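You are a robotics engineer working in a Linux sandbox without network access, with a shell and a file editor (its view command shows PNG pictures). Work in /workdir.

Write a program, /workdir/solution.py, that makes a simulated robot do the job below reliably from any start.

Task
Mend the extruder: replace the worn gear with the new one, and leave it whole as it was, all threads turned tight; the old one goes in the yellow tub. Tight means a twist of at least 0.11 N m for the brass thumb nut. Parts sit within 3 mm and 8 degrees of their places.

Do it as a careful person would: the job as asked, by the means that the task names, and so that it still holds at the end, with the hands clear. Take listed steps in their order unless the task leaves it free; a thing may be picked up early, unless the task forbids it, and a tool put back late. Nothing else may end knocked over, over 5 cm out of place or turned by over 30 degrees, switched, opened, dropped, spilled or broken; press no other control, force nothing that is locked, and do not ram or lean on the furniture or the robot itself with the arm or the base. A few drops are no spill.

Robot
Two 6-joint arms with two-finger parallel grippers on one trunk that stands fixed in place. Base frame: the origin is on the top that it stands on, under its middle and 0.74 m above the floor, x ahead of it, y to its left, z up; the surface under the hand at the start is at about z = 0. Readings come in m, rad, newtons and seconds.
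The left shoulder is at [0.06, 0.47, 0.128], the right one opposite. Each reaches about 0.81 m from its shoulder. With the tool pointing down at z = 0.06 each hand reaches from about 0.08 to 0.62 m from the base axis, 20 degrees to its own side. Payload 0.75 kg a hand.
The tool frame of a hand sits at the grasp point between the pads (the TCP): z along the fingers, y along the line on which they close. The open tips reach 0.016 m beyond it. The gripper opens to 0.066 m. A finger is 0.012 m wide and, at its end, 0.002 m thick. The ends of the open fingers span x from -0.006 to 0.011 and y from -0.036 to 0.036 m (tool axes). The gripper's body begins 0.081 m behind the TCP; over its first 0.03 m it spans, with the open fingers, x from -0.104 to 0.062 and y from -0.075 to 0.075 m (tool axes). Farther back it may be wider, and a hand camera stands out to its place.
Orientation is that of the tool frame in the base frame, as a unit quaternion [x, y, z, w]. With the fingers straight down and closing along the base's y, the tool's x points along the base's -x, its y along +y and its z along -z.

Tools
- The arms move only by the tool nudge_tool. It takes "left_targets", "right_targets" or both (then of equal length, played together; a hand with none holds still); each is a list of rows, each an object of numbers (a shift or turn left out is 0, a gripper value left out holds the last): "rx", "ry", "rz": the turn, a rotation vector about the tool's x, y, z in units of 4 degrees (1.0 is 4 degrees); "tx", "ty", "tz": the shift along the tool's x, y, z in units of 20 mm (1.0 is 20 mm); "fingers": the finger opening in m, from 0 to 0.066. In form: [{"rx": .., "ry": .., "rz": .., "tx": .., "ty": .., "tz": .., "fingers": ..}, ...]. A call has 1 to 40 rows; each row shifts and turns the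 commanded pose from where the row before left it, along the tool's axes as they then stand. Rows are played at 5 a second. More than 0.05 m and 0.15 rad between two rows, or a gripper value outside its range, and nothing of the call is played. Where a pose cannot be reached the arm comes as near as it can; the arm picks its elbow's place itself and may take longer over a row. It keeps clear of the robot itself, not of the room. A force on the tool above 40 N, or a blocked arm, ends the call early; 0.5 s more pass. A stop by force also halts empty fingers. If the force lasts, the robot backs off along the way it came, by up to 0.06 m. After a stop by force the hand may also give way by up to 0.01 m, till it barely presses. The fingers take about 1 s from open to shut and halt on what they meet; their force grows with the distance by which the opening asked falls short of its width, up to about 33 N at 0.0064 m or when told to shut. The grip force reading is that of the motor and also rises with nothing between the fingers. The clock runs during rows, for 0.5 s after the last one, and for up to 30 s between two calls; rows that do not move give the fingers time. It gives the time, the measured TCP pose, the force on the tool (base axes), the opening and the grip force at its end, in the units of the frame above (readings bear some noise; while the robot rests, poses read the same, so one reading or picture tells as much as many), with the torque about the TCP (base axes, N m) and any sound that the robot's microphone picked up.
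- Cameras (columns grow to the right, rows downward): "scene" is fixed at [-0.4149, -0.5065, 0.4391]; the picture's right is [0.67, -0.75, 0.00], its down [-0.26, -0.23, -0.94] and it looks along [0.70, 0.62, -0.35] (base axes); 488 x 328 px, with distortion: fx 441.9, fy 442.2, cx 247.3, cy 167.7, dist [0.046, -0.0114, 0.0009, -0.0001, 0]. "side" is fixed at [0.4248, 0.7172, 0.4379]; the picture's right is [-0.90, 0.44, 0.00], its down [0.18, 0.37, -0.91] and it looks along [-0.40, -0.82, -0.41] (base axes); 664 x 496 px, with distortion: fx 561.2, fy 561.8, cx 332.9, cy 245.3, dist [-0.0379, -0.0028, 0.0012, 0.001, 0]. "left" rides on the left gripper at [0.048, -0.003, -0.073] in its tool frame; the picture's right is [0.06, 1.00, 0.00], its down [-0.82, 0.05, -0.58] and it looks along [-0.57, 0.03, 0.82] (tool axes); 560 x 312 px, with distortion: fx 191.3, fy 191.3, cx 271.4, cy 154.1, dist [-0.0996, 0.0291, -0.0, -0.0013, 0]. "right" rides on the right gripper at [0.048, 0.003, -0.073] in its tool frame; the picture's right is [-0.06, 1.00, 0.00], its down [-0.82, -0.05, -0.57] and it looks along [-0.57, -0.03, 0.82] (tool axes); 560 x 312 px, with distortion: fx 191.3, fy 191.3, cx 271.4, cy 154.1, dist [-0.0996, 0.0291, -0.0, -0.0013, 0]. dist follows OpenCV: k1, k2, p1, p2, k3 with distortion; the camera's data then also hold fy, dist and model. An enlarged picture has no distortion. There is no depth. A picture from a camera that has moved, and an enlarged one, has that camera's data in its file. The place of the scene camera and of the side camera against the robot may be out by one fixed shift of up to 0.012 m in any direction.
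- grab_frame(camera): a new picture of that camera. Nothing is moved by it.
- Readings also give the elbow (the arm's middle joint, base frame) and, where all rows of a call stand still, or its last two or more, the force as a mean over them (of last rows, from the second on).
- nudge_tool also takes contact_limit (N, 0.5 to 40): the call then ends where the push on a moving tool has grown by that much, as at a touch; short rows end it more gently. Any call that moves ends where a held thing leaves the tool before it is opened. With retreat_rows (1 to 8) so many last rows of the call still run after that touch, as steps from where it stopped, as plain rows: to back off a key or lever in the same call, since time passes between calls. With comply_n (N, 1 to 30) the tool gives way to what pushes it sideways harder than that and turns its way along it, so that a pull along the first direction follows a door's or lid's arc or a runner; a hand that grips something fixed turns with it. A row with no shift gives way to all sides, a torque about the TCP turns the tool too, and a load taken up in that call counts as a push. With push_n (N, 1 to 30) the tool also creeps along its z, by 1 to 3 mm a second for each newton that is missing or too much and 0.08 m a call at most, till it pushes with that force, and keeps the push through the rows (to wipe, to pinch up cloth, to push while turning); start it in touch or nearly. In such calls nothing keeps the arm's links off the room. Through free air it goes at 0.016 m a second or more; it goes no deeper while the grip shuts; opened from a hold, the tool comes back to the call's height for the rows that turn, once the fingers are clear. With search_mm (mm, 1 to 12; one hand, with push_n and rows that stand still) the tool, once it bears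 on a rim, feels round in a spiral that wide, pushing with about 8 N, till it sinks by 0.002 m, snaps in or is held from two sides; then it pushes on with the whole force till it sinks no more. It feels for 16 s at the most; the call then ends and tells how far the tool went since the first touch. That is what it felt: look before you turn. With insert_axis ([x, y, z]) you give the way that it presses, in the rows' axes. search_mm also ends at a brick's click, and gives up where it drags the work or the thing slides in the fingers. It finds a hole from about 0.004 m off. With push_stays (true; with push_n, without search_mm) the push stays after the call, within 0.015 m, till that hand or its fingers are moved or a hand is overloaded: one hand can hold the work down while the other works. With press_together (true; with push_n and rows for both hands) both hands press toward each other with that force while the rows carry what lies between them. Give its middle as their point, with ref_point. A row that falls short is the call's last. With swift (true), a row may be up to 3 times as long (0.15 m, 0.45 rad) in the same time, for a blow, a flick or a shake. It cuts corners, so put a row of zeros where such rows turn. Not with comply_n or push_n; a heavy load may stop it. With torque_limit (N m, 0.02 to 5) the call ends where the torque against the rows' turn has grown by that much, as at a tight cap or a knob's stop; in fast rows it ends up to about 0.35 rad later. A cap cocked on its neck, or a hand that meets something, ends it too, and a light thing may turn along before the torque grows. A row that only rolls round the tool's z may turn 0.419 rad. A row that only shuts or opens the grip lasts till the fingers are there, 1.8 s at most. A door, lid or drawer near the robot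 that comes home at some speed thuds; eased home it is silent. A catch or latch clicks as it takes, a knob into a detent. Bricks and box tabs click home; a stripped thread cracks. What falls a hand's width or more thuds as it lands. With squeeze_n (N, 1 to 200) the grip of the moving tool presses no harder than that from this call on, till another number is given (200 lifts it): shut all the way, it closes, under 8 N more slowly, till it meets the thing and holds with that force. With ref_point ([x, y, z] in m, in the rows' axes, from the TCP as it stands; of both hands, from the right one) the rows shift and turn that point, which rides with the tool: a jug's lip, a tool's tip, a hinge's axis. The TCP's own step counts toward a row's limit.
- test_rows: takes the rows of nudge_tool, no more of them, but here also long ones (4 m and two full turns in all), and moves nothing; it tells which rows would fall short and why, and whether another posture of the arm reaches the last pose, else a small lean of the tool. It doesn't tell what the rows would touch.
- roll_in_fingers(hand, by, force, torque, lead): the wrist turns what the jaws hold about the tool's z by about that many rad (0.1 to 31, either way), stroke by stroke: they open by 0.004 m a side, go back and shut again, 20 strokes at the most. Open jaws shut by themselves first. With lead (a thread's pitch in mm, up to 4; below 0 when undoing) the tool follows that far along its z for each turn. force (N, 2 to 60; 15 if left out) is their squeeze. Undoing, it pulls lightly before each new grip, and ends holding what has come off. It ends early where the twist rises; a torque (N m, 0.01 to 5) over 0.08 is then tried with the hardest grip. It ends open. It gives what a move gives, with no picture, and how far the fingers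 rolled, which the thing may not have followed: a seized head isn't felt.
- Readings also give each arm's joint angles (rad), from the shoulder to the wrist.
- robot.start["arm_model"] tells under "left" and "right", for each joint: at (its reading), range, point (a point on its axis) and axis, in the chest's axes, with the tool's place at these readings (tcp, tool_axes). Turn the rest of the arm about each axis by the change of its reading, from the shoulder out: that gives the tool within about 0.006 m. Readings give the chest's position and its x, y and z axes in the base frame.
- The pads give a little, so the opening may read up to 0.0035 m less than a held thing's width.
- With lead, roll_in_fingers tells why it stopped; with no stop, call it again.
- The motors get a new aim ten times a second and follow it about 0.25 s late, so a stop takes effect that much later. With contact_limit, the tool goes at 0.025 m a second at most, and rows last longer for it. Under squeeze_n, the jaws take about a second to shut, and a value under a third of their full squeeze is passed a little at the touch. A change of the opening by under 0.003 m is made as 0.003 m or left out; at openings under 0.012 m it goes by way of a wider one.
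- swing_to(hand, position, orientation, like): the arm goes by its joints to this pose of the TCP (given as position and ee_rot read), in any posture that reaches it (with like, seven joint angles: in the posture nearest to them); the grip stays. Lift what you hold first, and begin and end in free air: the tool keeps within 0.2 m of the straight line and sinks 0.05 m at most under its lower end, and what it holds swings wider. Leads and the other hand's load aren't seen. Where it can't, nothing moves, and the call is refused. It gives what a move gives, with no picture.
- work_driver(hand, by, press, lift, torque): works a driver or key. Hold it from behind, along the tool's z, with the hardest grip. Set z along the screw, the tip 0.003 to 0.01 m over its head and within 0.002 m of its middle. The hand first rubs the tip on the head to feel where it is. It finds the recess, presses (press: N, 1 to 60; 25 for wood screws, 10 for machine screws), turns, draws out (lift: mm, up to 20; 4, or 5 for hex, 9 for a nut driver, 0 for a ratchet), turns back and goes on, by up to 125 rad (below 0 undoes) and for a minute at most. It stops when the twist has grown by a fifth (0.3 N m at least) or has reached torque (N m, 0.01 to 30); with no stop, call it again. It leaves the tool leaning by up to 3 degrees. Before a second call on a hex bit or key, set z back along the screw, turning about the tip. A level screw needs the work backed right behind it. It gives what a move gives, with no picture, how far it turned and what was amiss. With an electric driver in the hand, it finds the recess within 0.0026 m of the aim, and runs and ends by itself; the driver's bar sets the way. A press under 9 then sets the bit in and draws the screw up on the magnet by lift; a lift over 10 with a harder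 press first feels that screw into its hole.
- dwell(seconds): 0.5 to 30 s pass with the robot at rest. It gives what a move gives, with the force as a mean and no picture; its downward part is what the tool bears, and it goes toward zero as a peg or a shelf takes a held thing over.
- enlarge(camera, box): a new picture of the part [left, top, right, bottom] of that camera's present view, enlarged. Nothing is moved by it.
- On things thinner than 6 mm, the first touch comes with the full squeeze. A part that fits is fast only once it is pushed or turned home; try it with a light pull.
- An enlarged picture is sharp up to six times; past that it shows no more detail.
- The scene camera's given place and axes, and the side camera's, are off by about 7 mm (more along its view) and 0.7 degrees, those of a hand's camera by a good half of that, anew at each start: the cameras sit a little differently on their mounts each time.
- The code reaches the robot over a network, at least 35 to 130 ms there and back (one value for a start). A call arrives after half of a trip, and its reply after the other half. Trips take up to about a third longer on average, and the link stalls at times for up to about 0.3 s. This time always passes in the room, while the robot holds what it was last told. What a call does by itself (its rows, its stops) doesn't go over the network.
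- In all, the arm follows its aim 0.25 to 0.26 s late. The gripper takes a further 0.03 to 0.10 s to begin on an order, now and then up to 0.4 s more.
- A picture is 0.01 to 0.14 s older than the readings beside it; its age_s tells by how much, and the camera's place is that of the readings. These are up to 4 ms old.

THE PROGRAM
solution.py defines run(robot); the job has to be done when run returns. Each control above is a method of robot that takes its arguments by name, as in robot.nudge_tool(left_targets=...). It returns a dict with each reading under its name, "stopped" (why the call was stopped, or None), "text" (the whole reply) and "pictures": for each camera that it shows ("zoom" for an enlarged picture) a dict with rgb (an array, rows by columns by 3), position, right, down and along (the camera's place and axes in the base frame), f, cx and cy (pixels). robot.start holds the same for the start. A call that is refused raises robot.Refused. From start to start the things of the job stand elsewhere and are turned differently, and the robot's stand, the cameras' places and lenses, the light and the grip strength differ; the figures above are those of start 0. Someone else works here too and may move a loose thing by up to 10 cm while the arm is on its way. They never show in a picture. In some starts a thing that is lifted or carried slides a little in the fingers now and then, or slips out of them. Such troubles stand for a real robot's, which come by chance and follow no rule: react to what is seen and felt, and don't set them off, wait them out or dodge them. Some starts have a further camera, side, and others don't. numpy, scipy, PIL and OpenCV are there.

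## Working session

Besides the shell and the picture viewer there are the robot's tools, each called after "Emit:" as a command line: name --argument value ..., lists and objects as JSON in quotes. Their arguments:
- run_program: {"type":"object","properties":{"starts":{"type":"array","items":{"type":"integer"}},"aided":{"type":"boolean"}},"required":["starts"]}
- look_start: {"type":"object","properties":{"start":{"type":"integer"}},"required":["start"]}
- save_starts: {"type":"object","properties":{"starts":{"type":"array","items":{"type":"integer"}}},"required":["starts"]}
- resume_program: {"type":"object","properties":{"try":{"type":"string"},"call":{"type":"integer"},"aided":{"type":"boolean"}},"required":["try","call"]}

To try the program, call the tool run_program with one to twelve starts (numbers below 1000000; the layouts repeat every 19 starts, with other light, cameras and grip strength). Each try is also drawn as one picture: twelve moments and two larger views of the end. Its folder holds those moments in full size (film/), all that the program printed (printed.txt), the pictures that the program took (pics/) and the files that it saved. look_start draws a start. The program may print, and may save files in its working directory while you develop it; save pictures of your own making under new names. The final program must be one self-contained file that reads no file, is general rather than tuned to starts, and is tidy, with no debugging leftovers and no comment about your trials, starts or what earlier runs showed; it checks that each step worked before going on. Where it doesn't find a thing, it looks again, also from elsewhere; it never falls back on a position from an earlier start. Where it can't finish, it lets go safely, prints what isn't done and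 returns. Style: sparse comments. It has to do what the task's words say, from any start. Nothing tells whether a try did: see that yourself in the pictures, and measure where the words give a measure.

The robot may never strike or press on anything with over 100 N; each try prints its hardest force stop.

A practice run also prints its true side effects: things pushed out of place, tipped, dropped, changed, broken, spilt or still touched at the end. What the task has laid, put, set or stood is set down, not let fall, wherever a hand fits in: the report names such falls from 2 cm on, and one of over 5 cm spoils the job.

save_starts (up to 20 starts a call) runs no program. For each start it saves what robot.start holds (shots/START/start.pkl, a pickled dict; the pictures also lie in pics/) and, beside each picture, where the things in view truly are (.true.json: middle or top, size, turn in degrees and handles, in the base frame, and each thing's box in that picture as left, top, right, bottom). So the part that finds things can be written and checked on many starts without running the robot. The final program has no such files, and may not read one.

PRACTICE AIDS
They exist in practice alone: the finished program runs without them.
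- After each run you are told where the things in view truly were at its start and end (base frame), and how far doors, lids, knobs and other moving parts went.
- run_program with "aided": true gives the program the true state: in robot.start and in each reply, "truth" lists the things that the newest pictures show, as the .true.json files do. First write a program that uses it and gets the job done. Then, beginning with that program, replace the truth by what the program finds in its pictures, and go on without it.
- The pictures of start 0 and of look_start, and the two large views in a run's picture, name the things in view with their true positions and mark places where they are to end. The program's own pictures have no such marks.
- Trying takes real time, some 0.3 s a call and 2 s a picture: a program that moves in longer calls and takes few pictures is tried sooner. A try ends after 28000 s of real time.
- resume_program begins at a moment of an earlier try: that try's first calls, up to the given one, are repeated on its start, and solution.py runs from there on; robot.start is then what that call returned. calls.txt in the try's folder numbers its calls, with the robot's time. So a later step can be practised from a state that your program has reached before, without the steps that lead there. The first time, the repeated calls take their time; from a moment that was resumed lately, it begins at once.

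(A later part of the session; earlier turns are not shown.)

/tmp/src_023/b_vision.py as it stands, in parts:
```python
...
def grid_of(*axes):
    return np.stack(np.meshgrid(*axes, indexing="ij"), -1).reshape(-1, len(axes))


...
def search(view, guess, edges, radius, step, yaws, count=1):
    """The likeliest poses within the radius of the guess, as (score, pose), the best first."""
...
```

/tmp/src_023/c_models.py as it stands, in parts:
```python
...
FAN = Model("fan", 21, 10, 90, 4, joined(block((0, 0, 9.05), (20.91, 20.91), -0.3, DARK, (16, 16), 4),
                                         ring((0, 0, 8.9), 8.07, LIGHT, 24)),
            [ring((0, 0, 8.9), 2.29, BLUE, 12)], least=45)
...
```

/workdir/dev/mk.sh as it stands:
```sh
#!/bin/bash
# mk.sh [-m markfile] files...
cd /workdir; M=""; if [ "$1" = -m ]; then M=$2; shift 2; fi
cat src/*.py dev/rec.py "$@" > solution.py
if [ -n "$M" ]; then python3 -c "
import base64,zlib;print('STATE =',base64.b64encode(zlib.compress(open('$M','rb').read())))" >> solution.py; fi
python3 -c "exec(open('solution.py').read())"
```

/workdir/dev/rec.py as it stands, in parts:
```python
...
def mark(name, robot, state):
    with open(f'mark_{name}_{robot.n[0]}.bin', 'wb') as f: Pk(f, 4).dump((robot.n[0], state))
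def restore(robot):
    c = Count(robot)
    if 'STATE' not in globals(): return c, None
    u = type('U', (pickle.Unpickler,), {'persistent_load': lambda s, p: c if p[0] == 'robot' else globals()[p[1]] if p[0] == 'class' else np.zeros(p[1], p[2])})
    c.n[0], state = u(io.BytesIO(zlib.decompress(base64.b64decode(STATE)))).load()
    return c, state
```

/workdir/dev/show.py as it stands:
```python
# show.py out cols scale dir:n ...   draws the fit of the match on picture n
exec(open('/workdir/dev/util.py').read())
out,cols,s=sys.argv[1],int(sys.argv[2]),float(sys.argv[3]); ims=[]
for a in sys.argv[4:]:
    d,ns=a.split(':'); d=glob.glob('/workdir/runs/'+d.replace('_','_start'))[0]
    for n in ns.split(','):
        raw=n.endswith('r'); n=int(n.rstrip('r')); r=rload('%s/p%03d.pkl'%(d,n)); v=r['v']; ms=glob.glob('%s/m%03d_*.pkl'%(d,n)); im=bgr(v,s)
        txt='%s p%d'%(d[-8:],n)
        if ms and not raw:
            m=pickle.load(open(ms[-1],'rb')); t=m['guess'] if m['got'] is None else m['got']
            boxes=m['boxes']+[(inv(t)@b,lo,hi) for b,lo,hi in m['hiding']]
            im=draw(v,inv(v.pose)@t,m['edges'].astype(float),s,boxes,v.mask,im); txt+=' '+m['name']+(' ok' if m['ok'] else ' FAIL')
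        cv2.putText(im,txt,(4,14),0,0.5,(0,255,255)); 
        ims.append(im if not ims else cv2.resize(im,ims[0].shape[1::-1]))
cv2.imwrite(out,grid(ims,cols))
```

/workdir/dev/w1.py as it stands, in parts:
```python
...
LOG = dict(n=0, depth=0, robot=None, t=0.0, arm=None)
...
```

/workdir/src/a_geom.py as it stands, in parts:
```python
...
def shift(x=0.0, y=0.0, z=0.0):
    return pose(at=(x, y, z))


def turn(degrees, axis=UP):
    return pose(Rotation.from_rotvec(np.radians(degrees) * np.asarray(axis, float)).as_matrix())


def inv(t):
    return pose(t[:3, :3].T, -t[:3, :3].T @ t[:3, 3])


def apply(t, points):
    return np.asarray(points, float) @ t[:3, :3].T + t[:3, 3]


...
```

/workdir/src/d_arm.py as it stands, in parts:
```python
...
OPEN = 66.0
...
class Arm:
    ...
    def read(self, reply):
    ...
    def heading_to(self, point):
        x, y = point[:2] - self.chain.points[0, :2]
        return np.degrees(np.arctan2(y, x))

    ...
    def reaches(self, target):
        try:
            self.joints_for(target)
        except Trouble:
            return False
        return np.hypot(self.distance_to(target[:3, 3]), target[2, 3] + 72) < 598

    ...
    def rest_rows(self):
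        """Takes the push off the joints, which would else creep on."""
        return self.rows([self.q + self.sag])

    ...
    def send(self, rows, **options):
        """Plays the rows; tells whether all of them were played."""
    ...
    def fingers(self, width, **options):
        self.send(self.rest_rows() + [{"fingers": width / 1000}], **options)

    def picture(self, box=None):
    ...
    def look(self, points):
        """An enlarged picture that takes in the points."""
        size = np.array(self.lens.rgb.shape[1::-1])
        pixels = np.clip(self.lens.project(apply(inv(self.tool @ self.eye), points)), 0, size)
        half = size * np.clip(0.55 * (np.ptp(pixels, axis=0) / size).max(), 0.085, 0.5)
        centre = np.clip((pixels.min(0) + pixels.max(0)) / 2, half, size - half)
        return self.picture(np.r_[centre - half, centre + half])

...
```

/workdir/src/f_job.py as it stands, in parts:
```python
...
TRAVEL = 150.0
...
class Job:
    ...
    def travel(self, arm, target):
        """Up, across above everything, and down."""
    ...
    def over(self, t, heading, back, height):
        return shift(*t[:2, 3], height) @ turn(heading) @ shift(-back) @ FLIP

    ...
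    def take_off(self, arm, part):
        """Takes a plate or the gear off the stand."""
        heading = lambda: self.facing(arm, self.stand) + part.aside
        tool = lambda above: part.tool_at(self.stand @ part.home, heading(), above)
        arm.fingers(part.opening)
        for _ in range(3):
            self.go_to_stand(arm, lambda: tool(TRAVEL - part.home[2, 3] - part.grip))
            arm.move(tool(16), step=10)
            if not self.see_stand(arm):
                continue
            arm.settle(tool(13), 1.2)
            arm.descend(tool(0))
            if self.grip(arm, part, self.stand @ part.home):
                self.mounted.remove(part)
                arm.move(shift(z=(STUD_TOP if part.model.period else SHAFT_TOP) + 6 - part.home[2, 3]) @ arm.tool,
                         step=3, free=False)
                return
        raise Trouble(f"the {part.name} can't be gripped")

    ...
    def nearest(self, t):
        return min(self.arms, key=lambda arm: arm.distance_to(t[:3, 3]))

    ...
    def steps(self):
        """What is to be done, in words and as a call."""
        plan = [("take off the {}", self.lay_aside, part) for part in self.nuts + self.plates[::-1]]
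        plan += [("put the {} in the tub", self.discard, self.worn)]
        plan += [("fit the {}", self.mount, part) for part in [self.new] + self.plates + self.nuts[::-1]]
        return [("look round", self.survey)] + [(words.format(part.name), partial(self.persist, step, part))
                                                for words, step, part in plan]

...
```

View /workdir/pics/m.png

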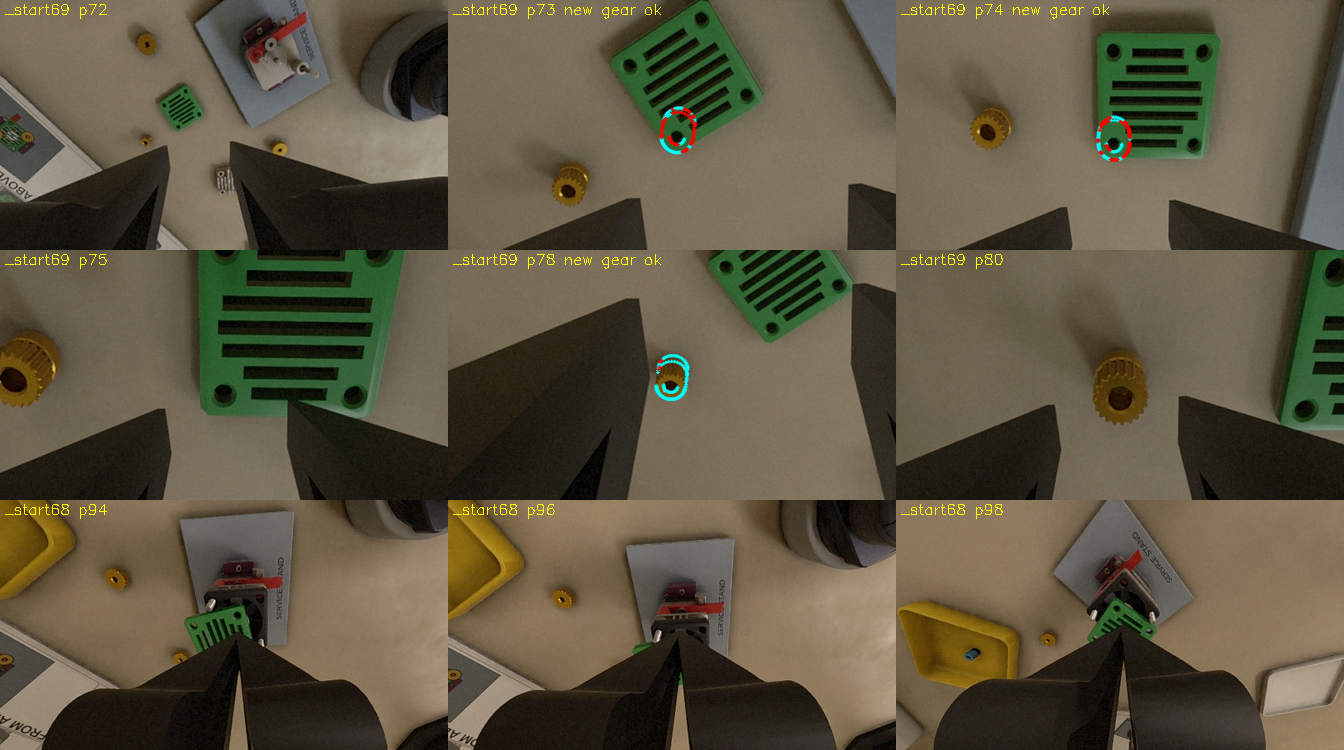

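```bash
cd /workdir && python3 - <<'E'
import re,glob,collections,numpy as np
R=collections.defaultdict(list)
for f in sorted(glob.glob('runs/02[34]_*/printed.txt')):
    held=False
    for l in open(f):
        if '-> True w' in l: held=True
        if 'release' in l or 'DROP' in l: held=False
        m=re.search(r'p\d+ (.*) (ok|FAIL) sh (\S+) n (\d+) \((\S+) (\S+) (\S+)',l)
        if m and m.group(2)=='ok' and not held and float(m.group(7))<20: R[m.group(1)].append(float(m.group(3)))
for k,v in R.items(): print(k,len(v),np.percentile(v,[0,2,5,10,50]))
def sub(f,a,b):
    s=open(f).read(); assert s.count(a)==1,(f,a); open(f,'w').write(s.replace(a,b))
sub('src/d_arm.py','''        self.send(self.rest_rows() + [{"fingers": width / 1000}], **options)
''','''        for _ in range(3):
            if self.send(self.rest_rows() + [{"fingers": width / 1000}], **options):
                break
''')
E
cat > dev/drop1.py <<'E'

def tr(name):
    return [t for t in LOG['truth'] if 'centre' in t and name in t['name']]
def run(robot):
    robot, state = restore(robot); LOG['robot'] = robot
    job = Job(robot); LOG['job'] = job; out = []
    rng = np.random.default_rng(int(abs(robot.start['left_position'][0]) * 1e6 + abs(robot.start['right_force'][0]) * 100))
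    try:
        for _, call in job.steps()[:3]: call()
        mark(3, robot, job)
        arm = job.nearest(job.stand)
        for part in job.plates[::-1]:
            job.take_off(arm, part)
            r, a = (rng.uniform(0, 4), rng.uniform(0, 6.3)) if rng.random() < 0.12 else (rng.uniform(8, 75), rng.uniform(0, 6.3))
            here = arm.tool
            job.travel(arm, shift(r * np.cos(a), r * np.sin(a), TRAVEL - here[2, 3]) @ here @ turn(rng.uniform(-1, 1) * r / 3))
            at = arm.tool @ arm.held; arm.load = None; arm.fingers(46); arm.fingers(OPEN); first = LOG['n'] + 1
            for aside, back in ((0, 0), (0, -70), (70, 40), (-70, 40), (0, 70)):
                v = job.over(job.stand, arm.heading_to(job.stand[:3, 3]) + aside, back, 190)
                if arm.reaches(v):
                    job.travel(arm, v); arm.look(apply(job.stand, grid_of((-95, 95), (-95, 95), (0,))))
            t = (tr(part.name.split()[-1] if part.model is not FAN else 'cooling') or [None])[0]; s = tr('motor')[0]
            rel = None if t is None else apply(inv(shift(*1000 * np.array(s['centre'][:2])) @ turn(s['yaw'])), 1000 * np.array(t['centre']))
            out.append('%s r%.0f p%d: %s tilt %s' % (part.name, r, first, None if t is None else rel.round(), t and t.get('tilt')))
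            pickle.dump(dict(at=at, stand=job.stand, first=first, last=LOG['n'], part=part.name, t=t, s=s, rel=rel), open('d_%s.pkl' % part.name[:3], 'wb'))
            if rel is not None and rel[2] > 65: break
    except Exception:
        print(traceback.format_exc()[-900:])
    print(' ' * 2500); print('\n'.join(out))
E
dev/mk.sh dev/w1.py dev/drop1.py
```

```text
extruder 794 [0.67 0.79 0.81 0.83 0.9 ]
dish 24 [1. 1. 1. 1. 1.]
yellow tub 47 [0.98 0.98 0.99 1.   1.  ]
thumb nut 136 [0.66   0.694  0.9675 0.98   1.    ]
guard 66 [0.81 0.81 0.81 0.81 0.93]
fan 69 [0.83 0.84 0.84 0.84 0.99]
heat sink 79 [0.84   0.8456 0.86   0.87   0.92  ]
worn gear 35 [1. 1. 1. 1. 1.]
new gear 73 [0.66   0.7636 0.88   0.88   0.91  ]
```

Emit:
run_program --starts '[0,1,2,3,4,5,6,7,9,10,11,12]' --aided true

```text
start 0: the program ran to its end; ended at 382 s after 251 calls; force stops 0; side effects: none; picture: runs/025_start0/film.png
truly, at the start (base frame, m): extruder motor middle [0.184, -0.008, 0.053], turned -44.0 degrees; idler lever middle [0.19, -0.024, 0.06], turned -44.0 degrees; aluminium spacer middle [0.162, -0.008, 0.06], turned -44.0 degrees; heat sink middle [0.184, -0.008, 0.076], turned -44.0 degrees; cooling fan middle [0.184, -0.008, 0.087], turned -44.0 degrees; fan guard middle [0.184, -0.008, 0.095], turned -44.0 degrees; new gear middle [0.281, 0.289, 0.012], turned -87.0 degrees; brass thumb nut middle [0.162, -0.008, 0.104], turned -44.0 degrees; brass thumb nut middle [0.206, -0.007, 0.104], turned -44.0 degrees; worn gear middle [0.184, -0.008, 0.06], turned -44.0 degrees; yellow tub top [0.196, -0.211, 0.004], turned -97.0 degrees; extruder leaflet middle [0.424, -0.04, 0.133], turned -96.0 degrees; spare part dish middle [0.281, 0.289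, 0.006], turned -87.0 degrees; yellow tub middle [0.196, -0.211, 0.015], turned -97.0 degrees; teal t-shirt middle [0.357, -0.502, 0.048], its own corners (two of the hem, then the upper outer ends) [[0.263, -0.511, 0.007], [0.368, -0.483, 0.006], [0.277, -0.631, 0.016], [0.288, -0.443, 0.005]], the middle of its top edge [0.468, -0.535, 0.009], 12% lying open
truly, at the end (base frame, m): extruder motor middle [0.184, -0.007, 0.053], turned -44.0 degrees; idler lever middle [0.19, -0.024, 0.06], turned -44.0 degrees; aluminium spacer middle [0.162, -0.008, 0.06], turned -44.0 degrees; heat sink middle [0.184, -0.007, 0.076], turned -44.0 degrees; cooling fan middle [0.185, 0.002, 0.104], turned -30.0 degrees; fan guard middle [0.11, -0.017, 0.012], turned -121.0 degrees; new gear middle [0.281, 0.289, 0.012], turned -87.0 degrees; brass thumb nut middle [0.091, -0.175, 0.007], turned -58.0 degrees; brass thumb nut middle [0.104, -0.129, 0.007], turned -144.0 degrees; worn gear middle [0.184, -0.007, 0.06], turned -44.0 degrees; yellow tub top [0.196, -0.211, 0.004], turned -97.0 degrees; yellow tub middle [0.196, -0.211, 0.015], turned -97.0 degrees; extruder leaflet middle [0.424, -0.04, 0.133], turned -96.0 degrees; spare part dish middle [0.281, 0.289, 0.006], turned -87.0 degrees
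                                                                                                                                                                                                                                                                                                                                                                                                                                                                                                                                                                                                                                                                                                                                                                                                                                                                                                                                                                                                                                                                                                                                                                                                                                                                                                                                                                                                                                                                                                                                                                                                                                                                                                                                                                                                                                                                                                                                                                                                                                                                                                                                                                                                                                                                                                                                                                                                                                                                                                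                     
guard r21 p47: [-46. -59.  12.] tilt 158
fan r3 p53: [ -6.   7. 104.] tilt 49

start 1: the program ran to its end; ended at 416 s after 271 calls; force stops 0; side effects: none; picture: runs/025_start1/film.png
truly, at the start (base frame, m): extruder motor middle [0.153, -0.081, 0.053], turned -45.0 degrees; idler lever middle [0.159, -0.097, 0.06], turned -45.0 degrees; aluminium spacer middle [0.131, -0.081, 0.06], turned -45.0 degrees; heat sink middle [0.153, -0.081, 0.076], turned -45.0 degrees; cooling fan middle [0.153, -0.081, 0.087], turned -45.0 degrees; fan guard middle [0.153, -0.081, 0.095], turned -45.0 degrees; new gear middle [0.348, 0.274, 0.012], turned -91.0 degrees; brass thumb nut middle [0.131, -0.081, 0.104], turned -45.0 degrees; brass thumb nut middle [0.175, -0.081, 0.104], turned -45.0 degrees; worn gear middle [0.153, -0.081, 0.06], turned -45.0 degrees; yellow tub top [0.313, -0.285, 0.004], turned -99.0 degrees; yellow tub middle [0.313, -0.285, 0.015], turned -99.0 degrees; teal t-shirt middle [0.507, -0.552, 0.048], its own corners (two of the hem, then the upper outer ends) [[0.413, -0.561, 0.007], [0.517, -0.534, 0.006], [0.426, -0.682, 0.016], [0.438, -0.493, 0.005]], the middle of its top edge [0.617, -0.585, 0.009], 12% lying open; extruder leaflet middle [0.585, -0.052, 0.133], turned -93.0 degrees; wash basket middle [0.515, -0.575, 0.043], turned -90.0 degrees; spare part dish middle [0.348, 0.274, 0.006], turned -91.0 degrees
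truly, at the end (base frame, m): extruder motor middle [0.153, -0.081, 0.053], turned -45.0 degrees; idler lever middle [0.159, -0.097, 0.06], turned -45.0 degrees; aluminium spacer middle [0.131, -0.081, 0.06], turned -45.0 degrees; heat sink middle [0.183, 0.147, 0.006], turned -3.0 degrees; cooling fan middle [0.185, -0.166, 0.012], turned 84.0 degrees; fan guard middle [0.129, -0.153, 0.01], turned -52.0 degrees; new gear middle [0.348, 0.274, 0.012], turned -91.0 degrees; brass thumb nut middle [0.254, -0.158, 0.007], turned -82.0 degrees; brass thumb nut middle [0.207, 0.02, 0.007], turned -127.0 degrees; worn gear middle [0.153, -0.081, 0.06], turned -45.0 degrees; yellow tub top [0.313, -0.285, 0.004], turned -99.0 degrees; yellow tub middle [0.313, -0.285, 0.015], turned -99.0 degrees; spare part dish middle [0.348, 0.274, 0.006], turned -91.0 degrees
                                                                                                                                                                                                                                                                                                                                                                                                                                                                                                                                                                                                                                                                                                                                                                                                                                                                                                                                                                                                                                                                                                                                                                                                                                                                                                                                                                                                                                                                                                                                                                                     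                                                                                                                                                                                                                                                                                                                                                                                                                                                                                                                                                                                                                                                                                                                                                                                                                                                                                
guard r73 p49: [ 34. -68.  10.] tilt 17
fan r48 p56: [ 83. -37.  12.] tilt 165
heat sink r0 p63: [-140.  182.    6.] tilt 180

start 2: the program ran to its end; ended at 412 s after 278 calls; force stops 0; side effects: none; picture: runs/025_start2/film.png
truly, at the start (base frame, m): extruder motor middle [0.245, -0.084, 0.053], turned -124.0 degrees; idler lever middle [0.23, -0.093, 0.06], turned -124.0 degrees; aluminium spacer middle [0.24, -0.063, 0.06], turned -124.0 degrees; heat sink middle [0.245, -0.084, 0.076], turned -124.0 degrees; cooling fan middle [0.245, -0.084, 0.087], turned -124.0 degrees; fan guard middle [0.245, -0.084, 0.095], turned -124.0 degrees; new gear middle [0.241, 0.195, 0.012], turned -128.0 degrees; brass thumb nut middle [0.24, -0.063, 0.104], turned -124.0 degrees; brass thumb nut middle [0.249, -0.106, 0.104], turned -124.0 degrees; worn gear middle [0.245, -0.084, 0.06], turned -124.0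 degrees; yellow tub top [0.238, -0.277, 0.004], turned -107.0 degrees; extruder leaflet middle [0.453, -0.076, 0.133], turned -90.0 degrees; yellow tub middle [0.238, -0.277, 0.015], turned -107.0 degrees; spare part dish middle [0.241, 0.195, 0.006], turned -128.0 degrees; teal t-shirt middle [0.357, -0.602, 0.048], its own corners (two of the hem, then the upper outer ends) [[0.263, -0.611, 0.007], [0.368, -0.583, 0.006], [0.277, -0.731, 0.016], [0.288, -0.543, 0.005]], the middle of its top edge [0.468, -0.635, 0.009], 12% lying open; wash basket middle [0.365, -0.625, 0.043], turned -90.0 degrees
truly, at the end (base frame, m): extruder motor middle [0.245, -0.084, 0.053], turned -124.0 degrees; idler lever middle [0.23, -0.093, 0.06], turned -124.0 degrees; aluminium spacer middle [0.24, -0.063, 0.06], turned -124.0 degrees; heat sink middle [0.222, -0.086, 0.077], turned -106.0 degrees; cooling fan middle [0.18, -0.118, 0.017], turned -137.0 degrees; fan guard middle [0.234, -0.021, 0.015], turned -90.0 degrees; new gear middle [0.241, 0.195, 0.012], turned -128.0 degrees; brass thumb nut middle [0.136, -0.16, 0.007], turned -98.0 degrees; brass thumb nut middle [0.151, 0.021, 0.007], turned -91.0 degrees; worn gear middle [0.245, -0.084, 0.06], turned -123.0 degrees; yellow tub top [0.238, -0.277, 0.004], turned -107.0 degrees; yellow tub middle [0.238, -0.277, 0.015], turned -107.0 degrees; extruder leaflet middle [0.453, -0.076, 0.133], turned -90.0 degrees; spare part dish middle [0.241, 0.195, 0.006], turned -128.0 degrees
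                                                                                                                                                                                                                                                                                                                                                                                                                                                                                                                                                                                                                                                                                                                                                                                                                                                                                                                                                                                                                                                                                                                                                                                                                                                                                                                                                                                                                                                                                                                                                                                                                                                                                                                                                                                                                                                                                                                                                                                                                                                                                                                                                                                                                                                                                                                                                                                                                                                                           
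guard r59 p47: [-46. -44.  15.] tilt 0
fan r74 p54: [ 65. -35.  17.] tilt 0
heat sink r17 p61: [ 15. -18.  77.] tilt 91

start 3: the program ran to its end; ended at 343 s after 221 calls; force stops 0; side effects: none; picture: runs/025_start3/film.png
truly, at the start (base frame, m): extruder motor middle [0.287, -0.065, 0.053], turned -71.0 degrees; idler lever middle [0.285, -0.082, 0.06], turned -71.0 degrees; aluminium spacer middle [0.268, -0.055, 0.06], turned -71.0 degrees; heat sink middle [0.287, -0.065, 0.076], turned -71.0 degrees; cooling fan middle [0.287, -0.065, 0.087], turned -71.0 degrees; fan guard middle [0.287, -0.065, 0.095], turned -71.0 degrees; new gear middle [0.247, 0.238, 0.012], turned -81.0 degrees; brass thumb nut middle [0.268, -0.055, 0.104], turned -71.0 degrees; brass thumb nut middle [0.307, -0.075, 0.104], turned -71.0 degrees; worn gear middle [0.287, -0.065, 0.06], turned -71.0 degrees; yellow tub top [0.334, -0.258, 0.004], turned -96.0 degrees; extruder leaflet middle [0.506, 0.057, 0.133], turned -84.0 degrees; spare part dish middle [0.247, 0.238, 0.006], turned -81.0 degrees; yellow tub middle [0.334, -0.258, 0.015], turned -96.0 degrees
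truly, at the end (base frame, m): extruder motor middle [0.287, -0.065, 0.053], turned -71.0 degrees; idler lever middle [0.285, -0.082, 0.06], turned -71.0 degrees; aluminium spacer middle [0.267, -0.056, 0.06], turned -71.0 degrees; heat sink middle [0.334, 0.009, 0.013], turned -19.0 degrees; cooling fan middle [0.362, -0.074, 0.014], turned -57.0 degrees; fan guard middle [0.375, -0.075, 0.003], turned -94.0 degrees; new gear middle [0.247, 0.238, 0.012], turned -81.0 degrees; brass thumb nut middle [0.172, -0.01, 0.007], turned -77.0 degrees; brass thumb nut middle [0.231, 0.036, 0.007], turned -47.0 degrees; worn gear middle [0.287, -0.065, 0.06], turned -71.0 degrees; yellow tub top [0.334, -0.258, 0.004], turned -96.0 degrees; yellow tub middle [0.334, -0.258, 0.015], turned -96.0 degrees; spare part dish middle [0.247, 0.238, 0.006], turned -81.0 degrees; extruder leaflet middle [0.506, 0.057, 0.133], turned -84.0 degrees
                                                                                                                                                                                                                                                                                                                                                                                                                                                                                                                                                                                                                                                                                                                                                                                                                                                                                                                                                                                                                                                                                                                                                                                                                                                                                                                                                                                                                                                                                                              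                                                                                                                                                                                                                                                                                                                                                                                                                                                                                                                                                                                                                                                                                                                                                                                                                                                                                                                                                                 
guard r30 p47: [38. 80.  3.] tilt 180
fan r72 p53: [33. 68. 14.] tilt 8
heat sink r2 p59: [-55.  69.  13.] tilt 164

start 4: the program ran to its end; ended at 379 s after 247 calls; force stops 0; side effects: none; picture: runs/025_start4/film.png
truly, at the start (base frame, m): extruder motor middle [0.214, -0.04, 0.053], turned -102.0 degrees; idler lever middle [0.203, -0.053, 0.06], turned -102.0 degrees; aluminium spacer middle [0.202, -0.021, 0.06], turned -102.0 degrees; heat sink middle [0.214, -0.04, 0.076], turned -102.0 degrees; cooling fan middle [0.214, -0.04, 0.087], turned -102.0 degrees; fan guard middle [0.214, -0.04, 0.095], turned -102.0 degrees; new gear middle [0.289, 0.274, 0.012], turned -80.0 degrees; brass thumb nut middle [0.202, -0.021, 0.104], turned -102.0 degrees; brass thumb nut middle [0.226, -0.058, 0.104], turned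 -102.0 degrees; worn gear middle [0.214, -0.04, 0.06], turned -102.0 degrees; yellow tub top [0.245, -0.247, 0.004], turned -95.0 degrees; yellow tub middle [0.245, -0.247, 0.015], turned -95.0 degrees; extruder leaflet middle [0.49, -0.031, 0.133], turned -88.0 degrees; spare part dish middle [0.289, 0.274, 0.006], turned -80.0 degrees; teal t-shirt middle [0.407, -0.552, 0.048], its own corners (two of the hem, then the upper outer ends) [[0.313, -0.561, 0.007], [0.417, -0.534, 0.006], [0.326, -0.682, 0.016], [0.338, -0.493, 0.005]], the middle of its top edge [0.517, -0.585, 0.009], 12% lying open
truly, at the end (base frame, m): extruder motor middle [0.214, -0.04, 0.053], turned -102.0 degrees; idler lever middle [0.203, -0.054, 0.06], turned -102.0 degrees; aluminium spacer middle [0.202, -0.022, 0.06], turned -102.0 degrees; heat sink middle [0.166, -0.158, 0.006], turned -115.0 degrees; cooling fan middle [0.149, -0.003, 0.026], turned -26.0 degrees; fan guard middle [0.296, -0.075, 0.003], turned -78.0 degrees; new gear middle [0.289, 0.274, 0.012], turned -80.0 degrees; brass thumb nut middle [0.154, 0.067, 0.007], turned -85.0 degrees; brass thumb nut middle [0.136, -0.143, 0.007], turned -54.0 degrees; worn gear middle [0.214, -0.04, 0.06], turned -102.0 degrees; yellow tub top [0.245, -0.247, 0.004], turned -95.0 degrees; yellow tub middle [0.245, -0.247, 0.015], turned -95.0 degrees; spare part dish middle [0.289, 0.274, 0.006], turned -80.0 degrees; extruder leaflet middle [0.49, -0.031, 0.133], turned -88.0 degrees
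                                                                                                                                                                                                                                                                                                                                                                                                                                                                                                                                                                                                                                                                                                                                                                                                                                                                                                                                                                                                                                                                                                                                                                                                                                                                                                                                                                                                                                                                                                                                                                                                                                                                                                                                                                                                                                                                                                                                                                                                                                                                                                                                                                                                                                                                                                                                                                                                                                                                              
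guard r72 p47: [17. 87.  3.] tilt 0
fan r37 p54: [-23. -71.  26.] tilt 90
heat sink r33 p61: [125. -22.   6.] tilt 0

start 5: the program ran to its end; ended at 356 s after 234 calls; force stops 0; side effects: none; picture: runs/025_start5/film.png
truly, at the start (base frame, m): extruder motor middle [0.25, -0.054, 0.053], turned -102.0 degrees; idler lever middle [0.239, -0.067, 0.06], turned -102.0 degrees; aluminium spacer middle [0.238, -0.035, 0.06], turned -102.0 degrees; heat sink middle [0.25, -0.054, 0.076], turned -102.0 degrees; cooling fan middle [0.25, -0.054, 0.087], turned -102.0 degrees; fan guard middle [0.25, -0.054, 0.095], turned -102.0 degrees; new gear middle [0.128, 0.19, 0.012], turned -123.0 degrees; brass thumb nut middle [0.238, -0.035, 0.104], turned -102.0 degrees; brass thumb nut middle [0.262, -0.072, 0.104], turned -102.0 degrees; worn gear middle [0.25, -0.054, 0.06], turned -102.0 degrees; yellow tub top [0.225, -0.266, 0.004], turned -111.0 degrees; extruder leaflet middle [0.43, 0.005, 0.133], turned -90.0 degrees; yellow tub middle [0.225, -0.266, 0.015], turned -111.0 degrees; spare part dish middle [0.128, 0.19, 0.006], turned -123.0 degrees; teal t-shirt middle [0.307, -0.552, 0.048], its own corners (two of the hem, then the upper outer ends) [[0.213, -0.561, 0.007], [0.317, -0.534, 0.006], [0.226, -0.682, 0.016], [0.238, -0.493, 0.005]], the middle of its top edge [0.417, -0.585, 0.009], 12% lying open; wash basket middle [0.315, -0.575, 0.043], turned -90.0 degrees
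truly, at the end (base frame, m): extruder motor middle [0.25, -0.054, 0.053], turned -103.0 degrees; idler lever middle [0.24, -0.069, 0.06], turned -100.0 degrees; aluminium spacer middle [0.238, -0.036, 0.06], turned -103.0 degrees; heat sink middle [0.163, -0.035, 0.006], turned -102.0 degrees; cooling fan middle [0.311, -0.065, 0.013], turned -85.0 degrees; fan guard middle [0.299, -0.123, 0.01], turned 167.0 degrees; new gear middle [0.128, 0.19, 0.012], turned -123.0 degrees; brass thumb nut middle [0.134, -0.13, 0.007], turned -80.0 degrees; brass thumb nut middle [0.163, -0.159, 0.007], turned -51.0 degrees; worn gear middle [0.25, -0.054, 0.06], turned -94.0 degrees; yellow tub top [0.225, -0.266, 0.004], turned -111.0 degrees; yellow tub middle [0.225, -0.266, 0.015], turned -111.0 degrees; extruder leaflet middle [0.43, 0.005, 0.133], turned -90.0 degrees; spare part dish middle [0.128, 0.19, 0.006], turned -123.0 degrees
                                                                                                                                                                                                                                                                                                                                                                                                                                                                                                                                                                                                                                                                                                                                                                                                                                                                                                                                                                                                                                                                                                                                                                                                                                                                                                                                                                                                                                                                                                           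                                                                                                                                                                                                                                                                                                                                                                                                                                                                                                                                                                                                                                                                                                                                                                                                                                                                                                                                                                  
guard r42 p47: [56. 63. 10.] tilt 159
fan r23 p54: [-3. 62. 13.] tilt 161
heat sink r8 p61: [  1. -89.   6.] tilt 180

start 6: the program ran to its end; ended at 367 s after 245 calls; force stops 0; side effects: none; picture: runs/025_start6/film.png
truly, at the start (base frame, m): extruder motor middle [0.211, 0.017, 0.053], turned -101.0 degrees; idler lever middle [0.2, 0.004, 0.06], turned -101.0 degrees; aluminium spacer middle [0.199, 0.036, 0.06], turned -101.0 degrees; heat sink middle [0.211, 0.017, 0.076], turned -101.0 degrees; cooling fan middle [0.211, 0.017, 0.087], turned -101.0 degrees; fan guard middle [0.211, 0.017, 0.095], turned -101.0 degrees; new gear middle [0.162, 0.193, 0.012], turned -73.0 degrees; brass thumb nut middle [0.199, 0.036, 0.104], turned -101.0 degrees; brass thumb nut middle [0.223, -0.001, 0.104], turned -101.0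 degrees; worn gear middle [0.211, 0.017, 0.06], turned -101.0 degrees; yellow tub top [0.203, -0.288, 0.004], turned -64.0 degrees; extruder leaflet middle [0.446, -0.059, 0.133], turned -96.0 degrees; spare part dish middle [0.162, 0.193, 0.006], turned -73.0 degrees; yellow tub middle [0.203, -0.288, 0.015], turned -64.0 degrees
truly, at the end (base frame, m): extruder motor middle [0.211, 0.017, 0.053], turned -101.0 degrees; idler lever middle [0.203, 0.01, 0.062], turned -121.0 degrees; aluminium spacer middle [0.199, 0.036, 0.06], turned -101.0 degrees; heat sink middle [0.134, -0.032, 0.013], turned -3.0 degrees; cooling fan middle [0.279, 0.029, 0.012], turned -108.0 degrees; fan guard middle [0.2, -0.072, 0.003], turned 88.0 degrees; new gear middle [0.162, 0.193, 0.012], turned -73.0 degrees; brass thumb nut middle [0.285, 0.171, 0.007], turned -159.0 degrees; brass thumb nut middle [0.123, -0.072, 0.007], turned -163.0 degrees; worn gear middle [0.211, 0.018, 0.06], turned -102.0 degrees; yellow tub top [0.203, -0.288, 0.004], turned -64.0 degrees; spare part dish middle [0.162, 0.193, 0.006], turned -73.0 degrees; yellow tub middle [0.203, -0.288, 0.015], turned -64.0 degrees; extruder leaflet middle [0.446, -0.059, 0.133], turned -96.0 degrees; teal t-shirt middle [0.357, -0.552, 0.048], its own corners (two of the hem, then the upper outer ends) [[0.263, -0.561, 0.007], [0.367, -0.534, 0.006], [0.276, -0.682, 0.016], [0.288, -0.493, 0.005]], the middle of its top edge [0.467, -0.585, 0.009], 12% lying open; wash basket middle [0.365, -0.575, 0.043], turned -90.0 degrees
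                                                                                                                                                                                                                                                                                                                                                                                                                                                                                                                                                                                                                                                                                                                                                                                                                                                                                                                                                                                                                                                                                                                                                                                                                                                                                                                                                                                                                                                                                                                                                                                                                                                                                                                                                                                                                                                                                                                                                                                                                                                                                                                                                                                                                                                                                                                                                                                                                                                                          
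guard r23 p47: [89.  6.  3.] tilt 180
fan r61 p53: [-25.  64.  12.] tilt 19
heat sink r28 p59: [ 63. -66.  13.] tilt 160

start 7: the program ran to its end; ended at 388 s after 249 calls; force stops 0; side effects: none; picture: runs/025_start7/film.png
truly, at the start (base frame, m): extruder motor middle [0.206, 0.009, 0.053], turned -80.0 degrees; idler lever middle [0.201, -0.008, 0.06], turned -80.0 degrees; aluminium spacer middle [0.188, 0.022, 0.06], turned -80.0 degrees; heat sink middle [0.206, 0.009, 0.076], turned -80.0 degrees; cooling fan middle [0.206, 0.009, 0.087], turned -80.0 degrees; fan guard middle [0.206, 0.009, 0.095], turned -80.0 degrees; new gear middle [0.219, 0.229, 0.012], turned -123.0 degrees; brass thumb nut middle [0.188, 0.022, 0.104], turned -80.0 degrees; brass thumb nut middle [0.224, -0.003, 0.104], turned -80.0 degrees; worn gear middle [0.206, 0.009, 0.06], turned -80.0 degrees; yellow tub top [0.24, -0.193, 0.004], turned -87.0 degrees; yellow tub middle [0.24, -0.193, 0.015], turned -87.0 degrees; extruder leaflet middle [0.5, -0.042, 0.133], turned -87.0 degrees; spare part dish middle [0.219, 0.229, 0.006], turned -123.0 degrees; teal t-shirt middle [0.407, -0.502, 0.048], its own corners (two of the hem, then the upper outer ends) [[0.313, -0.511, 0.007], [0.417, -0.484, 0.006], [0.326, -0.632, 0.016], [0.338, -0.443, 0.005]], the middle of its top edge [0.517, -0.535, 0.009], 12% lying open; wash basket middle [0.415, -0.525, 0.043], turned -90.0 degrees
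truly, at the end (base frame, m): extruder motor middle [0.206, 0.009, 0.053], turned -80.0 degrees; idler lever middle [0.201, -0.007, 0.06], turned -80.0 degrees; aluminium spacer middle [0.188, 0.022, 0.06], turned -80.0 degrees; heat sink middle [0.191, 0.064, 0.028], turned -61.0 degrees; cooling fan middle [0.195, 0.098, 0.011], turned 130.0 degrees; fan guard middle [0.16, 0.046, 0.015], turned -72.0 degrees; new gear middle [0.219, 0.229, 0.012], turned -123.0 degrees; brass thumb nut middle [0.117, 0.117, 0.007], turned -14.0 degrees; brass thumb nut middle [0.163, 0.131, 0.007], turned 169.0 degrees; worn gear middle [0.206, 0.009, 0.06], turned -80.0 degrees; yellow tub top [0.24, -0.193, 0.004], turned -87.0 degrees; spare part dish middle [0.219, 0.229, 0.006], turned -123.0 degrees; yellow tub middle [0.24, -0.193, 0.015], turned -87.0 degrees; teal t-shirt middle [0.407, -0.502, 0.048], its own corners (two of the hem, then the upper outer ends) [[0.313, -0.511, 0.007], [0.417, -0.484, 0.006], [0.326, -0.632, 0.016], [0.338, -0.443, 0.005]], the middle of its top edge [0.517, -0.535, 0.009], 12% lying open; extruder leaflet middle [0.5, -0.042, 0.133], turned -87.0 degrees; wash basket middle [0.415, -0.525, 0.043], turned -90.0 degrees
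                                                                                                                                                                                                                                                                                                                                                                                                                                                                                                                                                                                                                                                                                                                                                                                                                                                                                                                                                                                                                                                                                                                                                                                                                                                                                                                                                                                                                                                                                                                                                                                                                                                                                                                                                                                                                                                                                                                                                                                                                                                                                                                                                                                                                                                                                                                                                                                                                                                                         
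guard r57 p47: [-44. -39.  15.] tilt 0
fan r45 p53: [-80.   7.  13.] tilt 163
heat sink r58 p59: [-57.  -5.  28.] tilt 10

start 9: the program ran to its end; ended at 351 s after 232 calls; force stops 0; side effects: none; picture: runs/025_start9/film.png
truly, at the start (base frame, m): extruder motor middle [0.195, 0.066, 0.053], turned -123.0 degrees; idler lever middle [0.18, 0.057, 0.06], turned -123.0 degrees; aluminium spacer middle [0.19, 0.087, 0.06], turned -123.0 degrees; heat sink middle [0.195, 0.066, 0.076], turned -123.0 degrees; cooling fan middle [0.195, 0.066, 0.087], turned -123.0 degrees; fan guard middle [0.195, 0.066, 0.095], turned -123.0 degrees; new gear middle [0.188, 0.273, 0.012], turned -79.0 degrees; brass thumb nut middle [0.19, 0.087, 0.104], turned -123.0 degrees; brass thumb nut middle [0.2, 0.044, 0.104], turned -123.0 degrees; worn gear middle [0.195, 0.066, 0.06], turned -123.0 degrees; extruder leaflet middle [0.392, 0.04, 0.133], turned -89.0 degrees; spare part dish middle [0.188, 0.273, 0.006], turned -79.0 degrees; yellow tub middle [0.178, -0.26, 0.015], turned -103.0 degrees
truly, at the end (base frame, m): extruder motor middle [0.195, 0.065, 0.053], turned -123.0 degrees; idler lever middle [0.18, 0.057, 0.06], turned -123.0 degrees; aluminium spacer middle [0.19, 0.087, 0.06], turned -123.0 degrees; heat sink middle [0.258, 0.152, 0.006], turned 21.0 degrees; cooling fan middle [0.108, 0.126, 0.008], turned -116.0 degrees; fan guard middle [0.153, 0.118, 0.011], turned -133.0 degrees; new gear middle [0.188, 0.273, 0.012], turned -79.0 degrees; brass thumb nut middle [0.115, 0.166, 0.007], turned 147.0 degrees; brass thumb nut middle [0.07, 0.181, 0.007], turned -102.0 degrees; worn gear middle [0.195, 0.065, 0.06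], turned -123.0 degrees; yellow tub top [0.178, -0.26, 0.004], turned -103.0 degrees; spare part dish middle [0.188, 0.273, 0.006], turned -79.0 degrees; extruder leaflet middle [0.392, 0.04, 0.133], turned -89.0 degrees; yellow tub middle [0.178, -0.26, 0.015], turned -103.0 degrees; teal t-shirt middle [0.307, -0.552, 0.048], its own corners (two of the hem, then the upper outer ends) [[0.213, -0.561, 0.007], [0.317, -0.534, 0.006], [0.226, -0.682, 0.016], [0.238, -0.493, 0.005]], the middle of its top edge [0.417, -0.585, 0.009], 12% lying open; wash basket middle [0.315, -0.575, 0.043], turned -90.0 degrees
                                                                                                                                                                                                                                                                                                                                                                                                                                                                                                                                                                                                                                                                                                                                                                                                                                                                                                                                                                                                                                                                                                                                                                                                                                                                                                                                                                                                                                                                                                                                                                                                                                                                                                                                                                                                                                                    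                                                                                                                                                                                                                                                                                                                                                                                                                                                                                                                                                                                                               
guard r55 p47: [-21. -60.  12.] tilt 22
fan r63 p54: [  -4. -106.    8.] tilt 9
heat sink r37 p61: [-107.    5.    6.] tilt 180

start 10: the program ran to its end; ended at 363 s after 233 calls; force stops 0; side effects: none; picture: runs/025_start10/film.png
truly, at the start (base frame, m): extruder motor middle [0.206, 0.101, 0.053], turned -94.0 degrees; idler lever middle [0.198, 0.086, 0.06], turned -94.0 degrees; aluminium spacer middle [0.192, 0.118, 0.06], turned -94.0 degrees; heat sink middle [0.206, 0.101, 0.076], turned -94.0 degrees; cooling fan middle [0.206, 0.101, 0.087], turned -94.0 degrees; fan guard middle [0.206, 0.101, 0.095], turned -94.0 degrees; new gear middle [0.332, 0.263, 0.012], turned -105.0 degrees; brass thumb nut middle [0.192, 0.118, 0.104], turned -94.0 degrees; brass thumb nut middle [0.221, 0.085, 0.104], turned -94.0 degrees; worn gear middle [0.206, 0.101, 0.06], turned -94.0 degrees; yellow tub top [0.256, -0.229, 0.004], turned -51.0 degrees; extruder leaflet middle [0.509, -0.059, 0.133], turned -96.0 degrees; yellow tub middle [0.256, -0.229, 0.015], turned -51.0 degrees; spare part dish middle [0.332, 0.263, 0.006], turned -105.0 degrees
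truly, at the end (base frame, m): extruder motor middle [0.206, 0.101, 0.053], turned -94.0 degrees; idler lever middle [0.198, 0.086, 0.06], turned -95.0 degrees; aluminium spacer middle [0.192, 0.118, 0.06], turned -94.0 degrees; heat sink middle [0.163, 0.058, 0.018], turned -71.0 degrees; cooling fan middle [0.108, 0.117, 0.005], turned -92.0 degrees; fan guard middle [0.151, 0.13, 0.012], turned -94.0 degrees; new gear middle [0.332, 0.263, 0.012], turned -105.0 degrees; brass thumb nut middle [0.169, -0.003, 0.007], turned -155.0 degrees; brass thumb nut middle [0.321, 0.158, 0.007], turned -131.0 degrees; worn gear middle [0.206, 0.101, 0.06], turned -94.0 degrees; yellow tub top [0.256, -0.229, 0.004], turned -51.0 degrees; spare part dish middle [0.332, 0.263, 0.006], turned -105.0 degrees; yellow tub middle [0.256, -0.229, 0.015], turned -51.0 degrees; teal t-shirt middle [0.407, -0.552, 0.048], its own corners (two of the hem, then the upper outer ends) [[0.313, -0.56, 0.007], [0.418, -0.533, 0.006], [0.327, -0.681, 0.016], [0.338, -0.493, 0.005]], the middle of its top edge [0.518, -0.585, 0.009], 12% lying open; wash basket middle [0.415, -0.575, 0.043], turned -90.0 degrees; extruder leaflet middle [0.509, -0.059, 0.133], turned -96.0 degrees
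                                                                                                                                                                                                                                                                                                                                                                                                                                                                                                                                                                                                                                                                                                                                                                                                                                                                                                                                                                                                                                                                                                                                                                                                                                                                                                                                                                                                                                                                                                                                                                                                                                                                                                                                                                                                                                                                                                                                                                                                                                                                                                                                                                                                                                                                                                                                                                                                                                                                            
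guard r49 p47: [-22. -48.  15.] tilt 0
fan r72 p54: [ -9. -99.   5.] tilt 0
heat sink r14 p61: [ 46. -40.  18.] tilt 0

start 11: the program ran to its end; ended at 396 s after 270 calls; force stops 0; side effects: none; picture: runs/025_start11/film.png
truly, at the start (base frame, m): extruder motor middle [0.165, -0.022, 0.053], turned -130.0 degrees; idler lever middle [0.15, -0.029, 0.06], turned -130.0 degrees; aluminium spacer middle [0.163, 0.0, 0.06], turned -130.0 degrees; heat sink middle [0.165, -0.022, 0.076], turned -130.0 degrees; cooling fan middle [0.165, -0.022, 0.087], turned -130.0 degrees; fan guard middle [0.165, -0.022, 0.095], turned -130.0 degrees; new gear middle [0.298, 0.299, 0.012], turned -64.0 degrees; brass thumb nut middle [0.163, 0.0, 0.104], turned -130.0 degrees; brass thumb nut middle [0.167, -0.043, 0.104], turned -130.0 degrees; worn gear middle [0.165, -0.022, 0.06], turned -130.0 degrees; yellow tub top [0.287, -0.234, 0.004], turned -106.0 degrees; extruder leaflet middle [0.498, -0.073, 0.133], turned -90.0 degrees; yellow tub middle [0.287, -0.234, 0.015], turned -106.0 degrees; spare part dish middle [0.298, 0.299, 0.006], turned -64.0 degrees
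truly, at the end (base frame, m): extruder motor middle [0.165, -0.022, 0.053], turned -129.0 degrees; idler lever middle [0.149, -0.029, 0.06], turned -129.0 degrees; aluminium spacer middle [0.163, 0.0, 0.06], turned -129.0 degrees; heat sink middle [0.165, -0.022, 0.076], turned -129.0 degrees; cooling fan middle [0.172, -0.015, 0.099], turned -134.0 degrees; fan guard middle [0.23, -0.048, 0.01], turned -119.0 degrees; new gear middle [0.298, 0.299, 0.012], turned -64.0 degrees; brass thumb nut middle [0.278, -0.076, 0.007], turned -163.0 degrees; brass thumb nut middle [0.282, -0.015, 0.007], turned 48.0 degrees; worn gear middle [0.165, -0.022, 0.06], turned -129.0 degrees; yellow tub top [0.287, -0.234, 0.004], turned -106.0 degrees; yellow tub middle [0.287, -0.234, 0.015], turned -106.0 degrees; spare part dish middle [0.298, 0.299, 0.006], turned -64.0 degrees; extruder leaflet middle [0.498, -0.073, 0.133], turned -90.0 degrees
                                                                                                                                                                                                                                                                                                                                                                                                                                                                                                                                                                                                                                                                                                                                                                                                                                                                                                                                                                                                                                                                                                                                                                                                                                                                                                                                                                                                                                                                                                      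                                                                                                                                                                                                                                                                                                                                                                                                                                                                                                                                                                                                                                                                                                                                                                                                                                                                                                                                                                                                              
guard r44 p50: [-21.  67.  10.] tilt 163
fan r13 p57: [-10.   1.  99.] tilt 40

start 12: the program ran to its end; ended at 355 s after 244 calls; force stops 0; side effects: none; picture: runs/025_start12/film.png
truly, at the start (base frame, m): extruder motor middle [0.139, -0.086, 0.053], turned -84.0 degrees; idler lever middle [0.133, -0.102, 0.06], turned -84.0 degrees; aluminium spacer middle [0.122, -0.072, 0.06], turned -84.0 degrees; heat sink middle [0.139, -0.086, 0.076], turned -84.0 degrees; cooling fan middle [0.139, -0.086, 0.087], turned -84.0 degrees; fan guard middle [0.139, -0.086, 0.095], turned -84.0 degrees; new gear middle [0.223, 0.251, 0.012], turned -110.0 degrees; brass thumb nut middle [0.122, -0.072, 0.104], turned -84.0 degrees; brass thumb nut middle [0.156, -0.1, 0.104], turned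 -84.0 degrees; worn gear middle [0.139, -0.086, 0.06], turned -84.0 degrees; teal t-shirt middle [0.407, -0.552, 0.048], its own corners (two of the hem, then the upper outer ends) [[0.313, -0.56, 0.007], [0.418, -0.533, 0.006], [0.327, -0.681, 0.016], [0.338, -0.493, 0.005]], the middle of its top edge [0.518, -0.585, 0.009], 12% lying open; wash basket middle [0.415, -0.575, 0.043], turned -90.0 degrees; yellow tub middle [0.253, -0.291, 0.015], turned -97.0 degrees; spare part dish middle [0.223, 0.251, 0.006], turned -110.0 degrees
truly, at the end (base frame, m): extruder motor middle [0.139, -0.086, 0.053], turned -84.0 degrees; idler lever middle [0.133, -0.103, 0.06], turned -84.0 degrees; aluminium spacer middle [0.121, -0.073, 0.06], turned -84.0 degrees; heat sink middle [0.093, -0.034, 0.018], turned -77.0 degrees; cooling fan middle [0.166, -0.003, 0.012], turned 95.0 degrees; fan guard middle [0.203, -0.121, 0.011], turned -85.0 degrees; new gear middle [0.223, 0.251, 0.012], turned -110.0 degrees; brass thumb nut middle [0.249, -0.155, 0.007], turned -128.0 degrees; brass thumb nut middle [0.16, 0.032, 0.007], turned -131.0 degrees; worn gear middle [0.139, -0.086, 0.06], turned -84.0 degrees; yellow tub top [0.253, -0.291, 0.004], turned -97.0 degrees; yellow tub middle [0.253, -0.291, 0.015], turned -97.0 degrees; spare part dish middle [0.223, 0.251, 0.006], turned -110.0 degrees; extruder leaflet middle [0.486, -0.038, 0.133], turned -81.0 degrees
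                                                                                                                                                                                                                                                                                                                                                                                                                                                                                                                                                                                                                                                                                                                                                                                                                                                                                                                                                                                                                                                                                                                                                                                                                                                                                                                                                                                                                                                                                                                                                                                                                                                                                                                                                                                                                                                                                                                                                                                                                                                                                                                                                                                                                                                                                                                                                                                                                                                                            
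guard r65 p47: [41. 60. 11.] tilt 22
fan r27 p54: [-80.  36.  12.] tilt 160
heat sink r72 p61: [-57. -40.  18.] tilt 0
```

```bash
cd /workdir && python3 dev/show.py pics/m.png 3 1 025_0:47r,49r,53r 025_1:56r,58r,60r 025_5:54r,61r,63r 025_6:47r,59r,61r 025_11:57r,59r 025_2:63r
```

```text
(no output)
```

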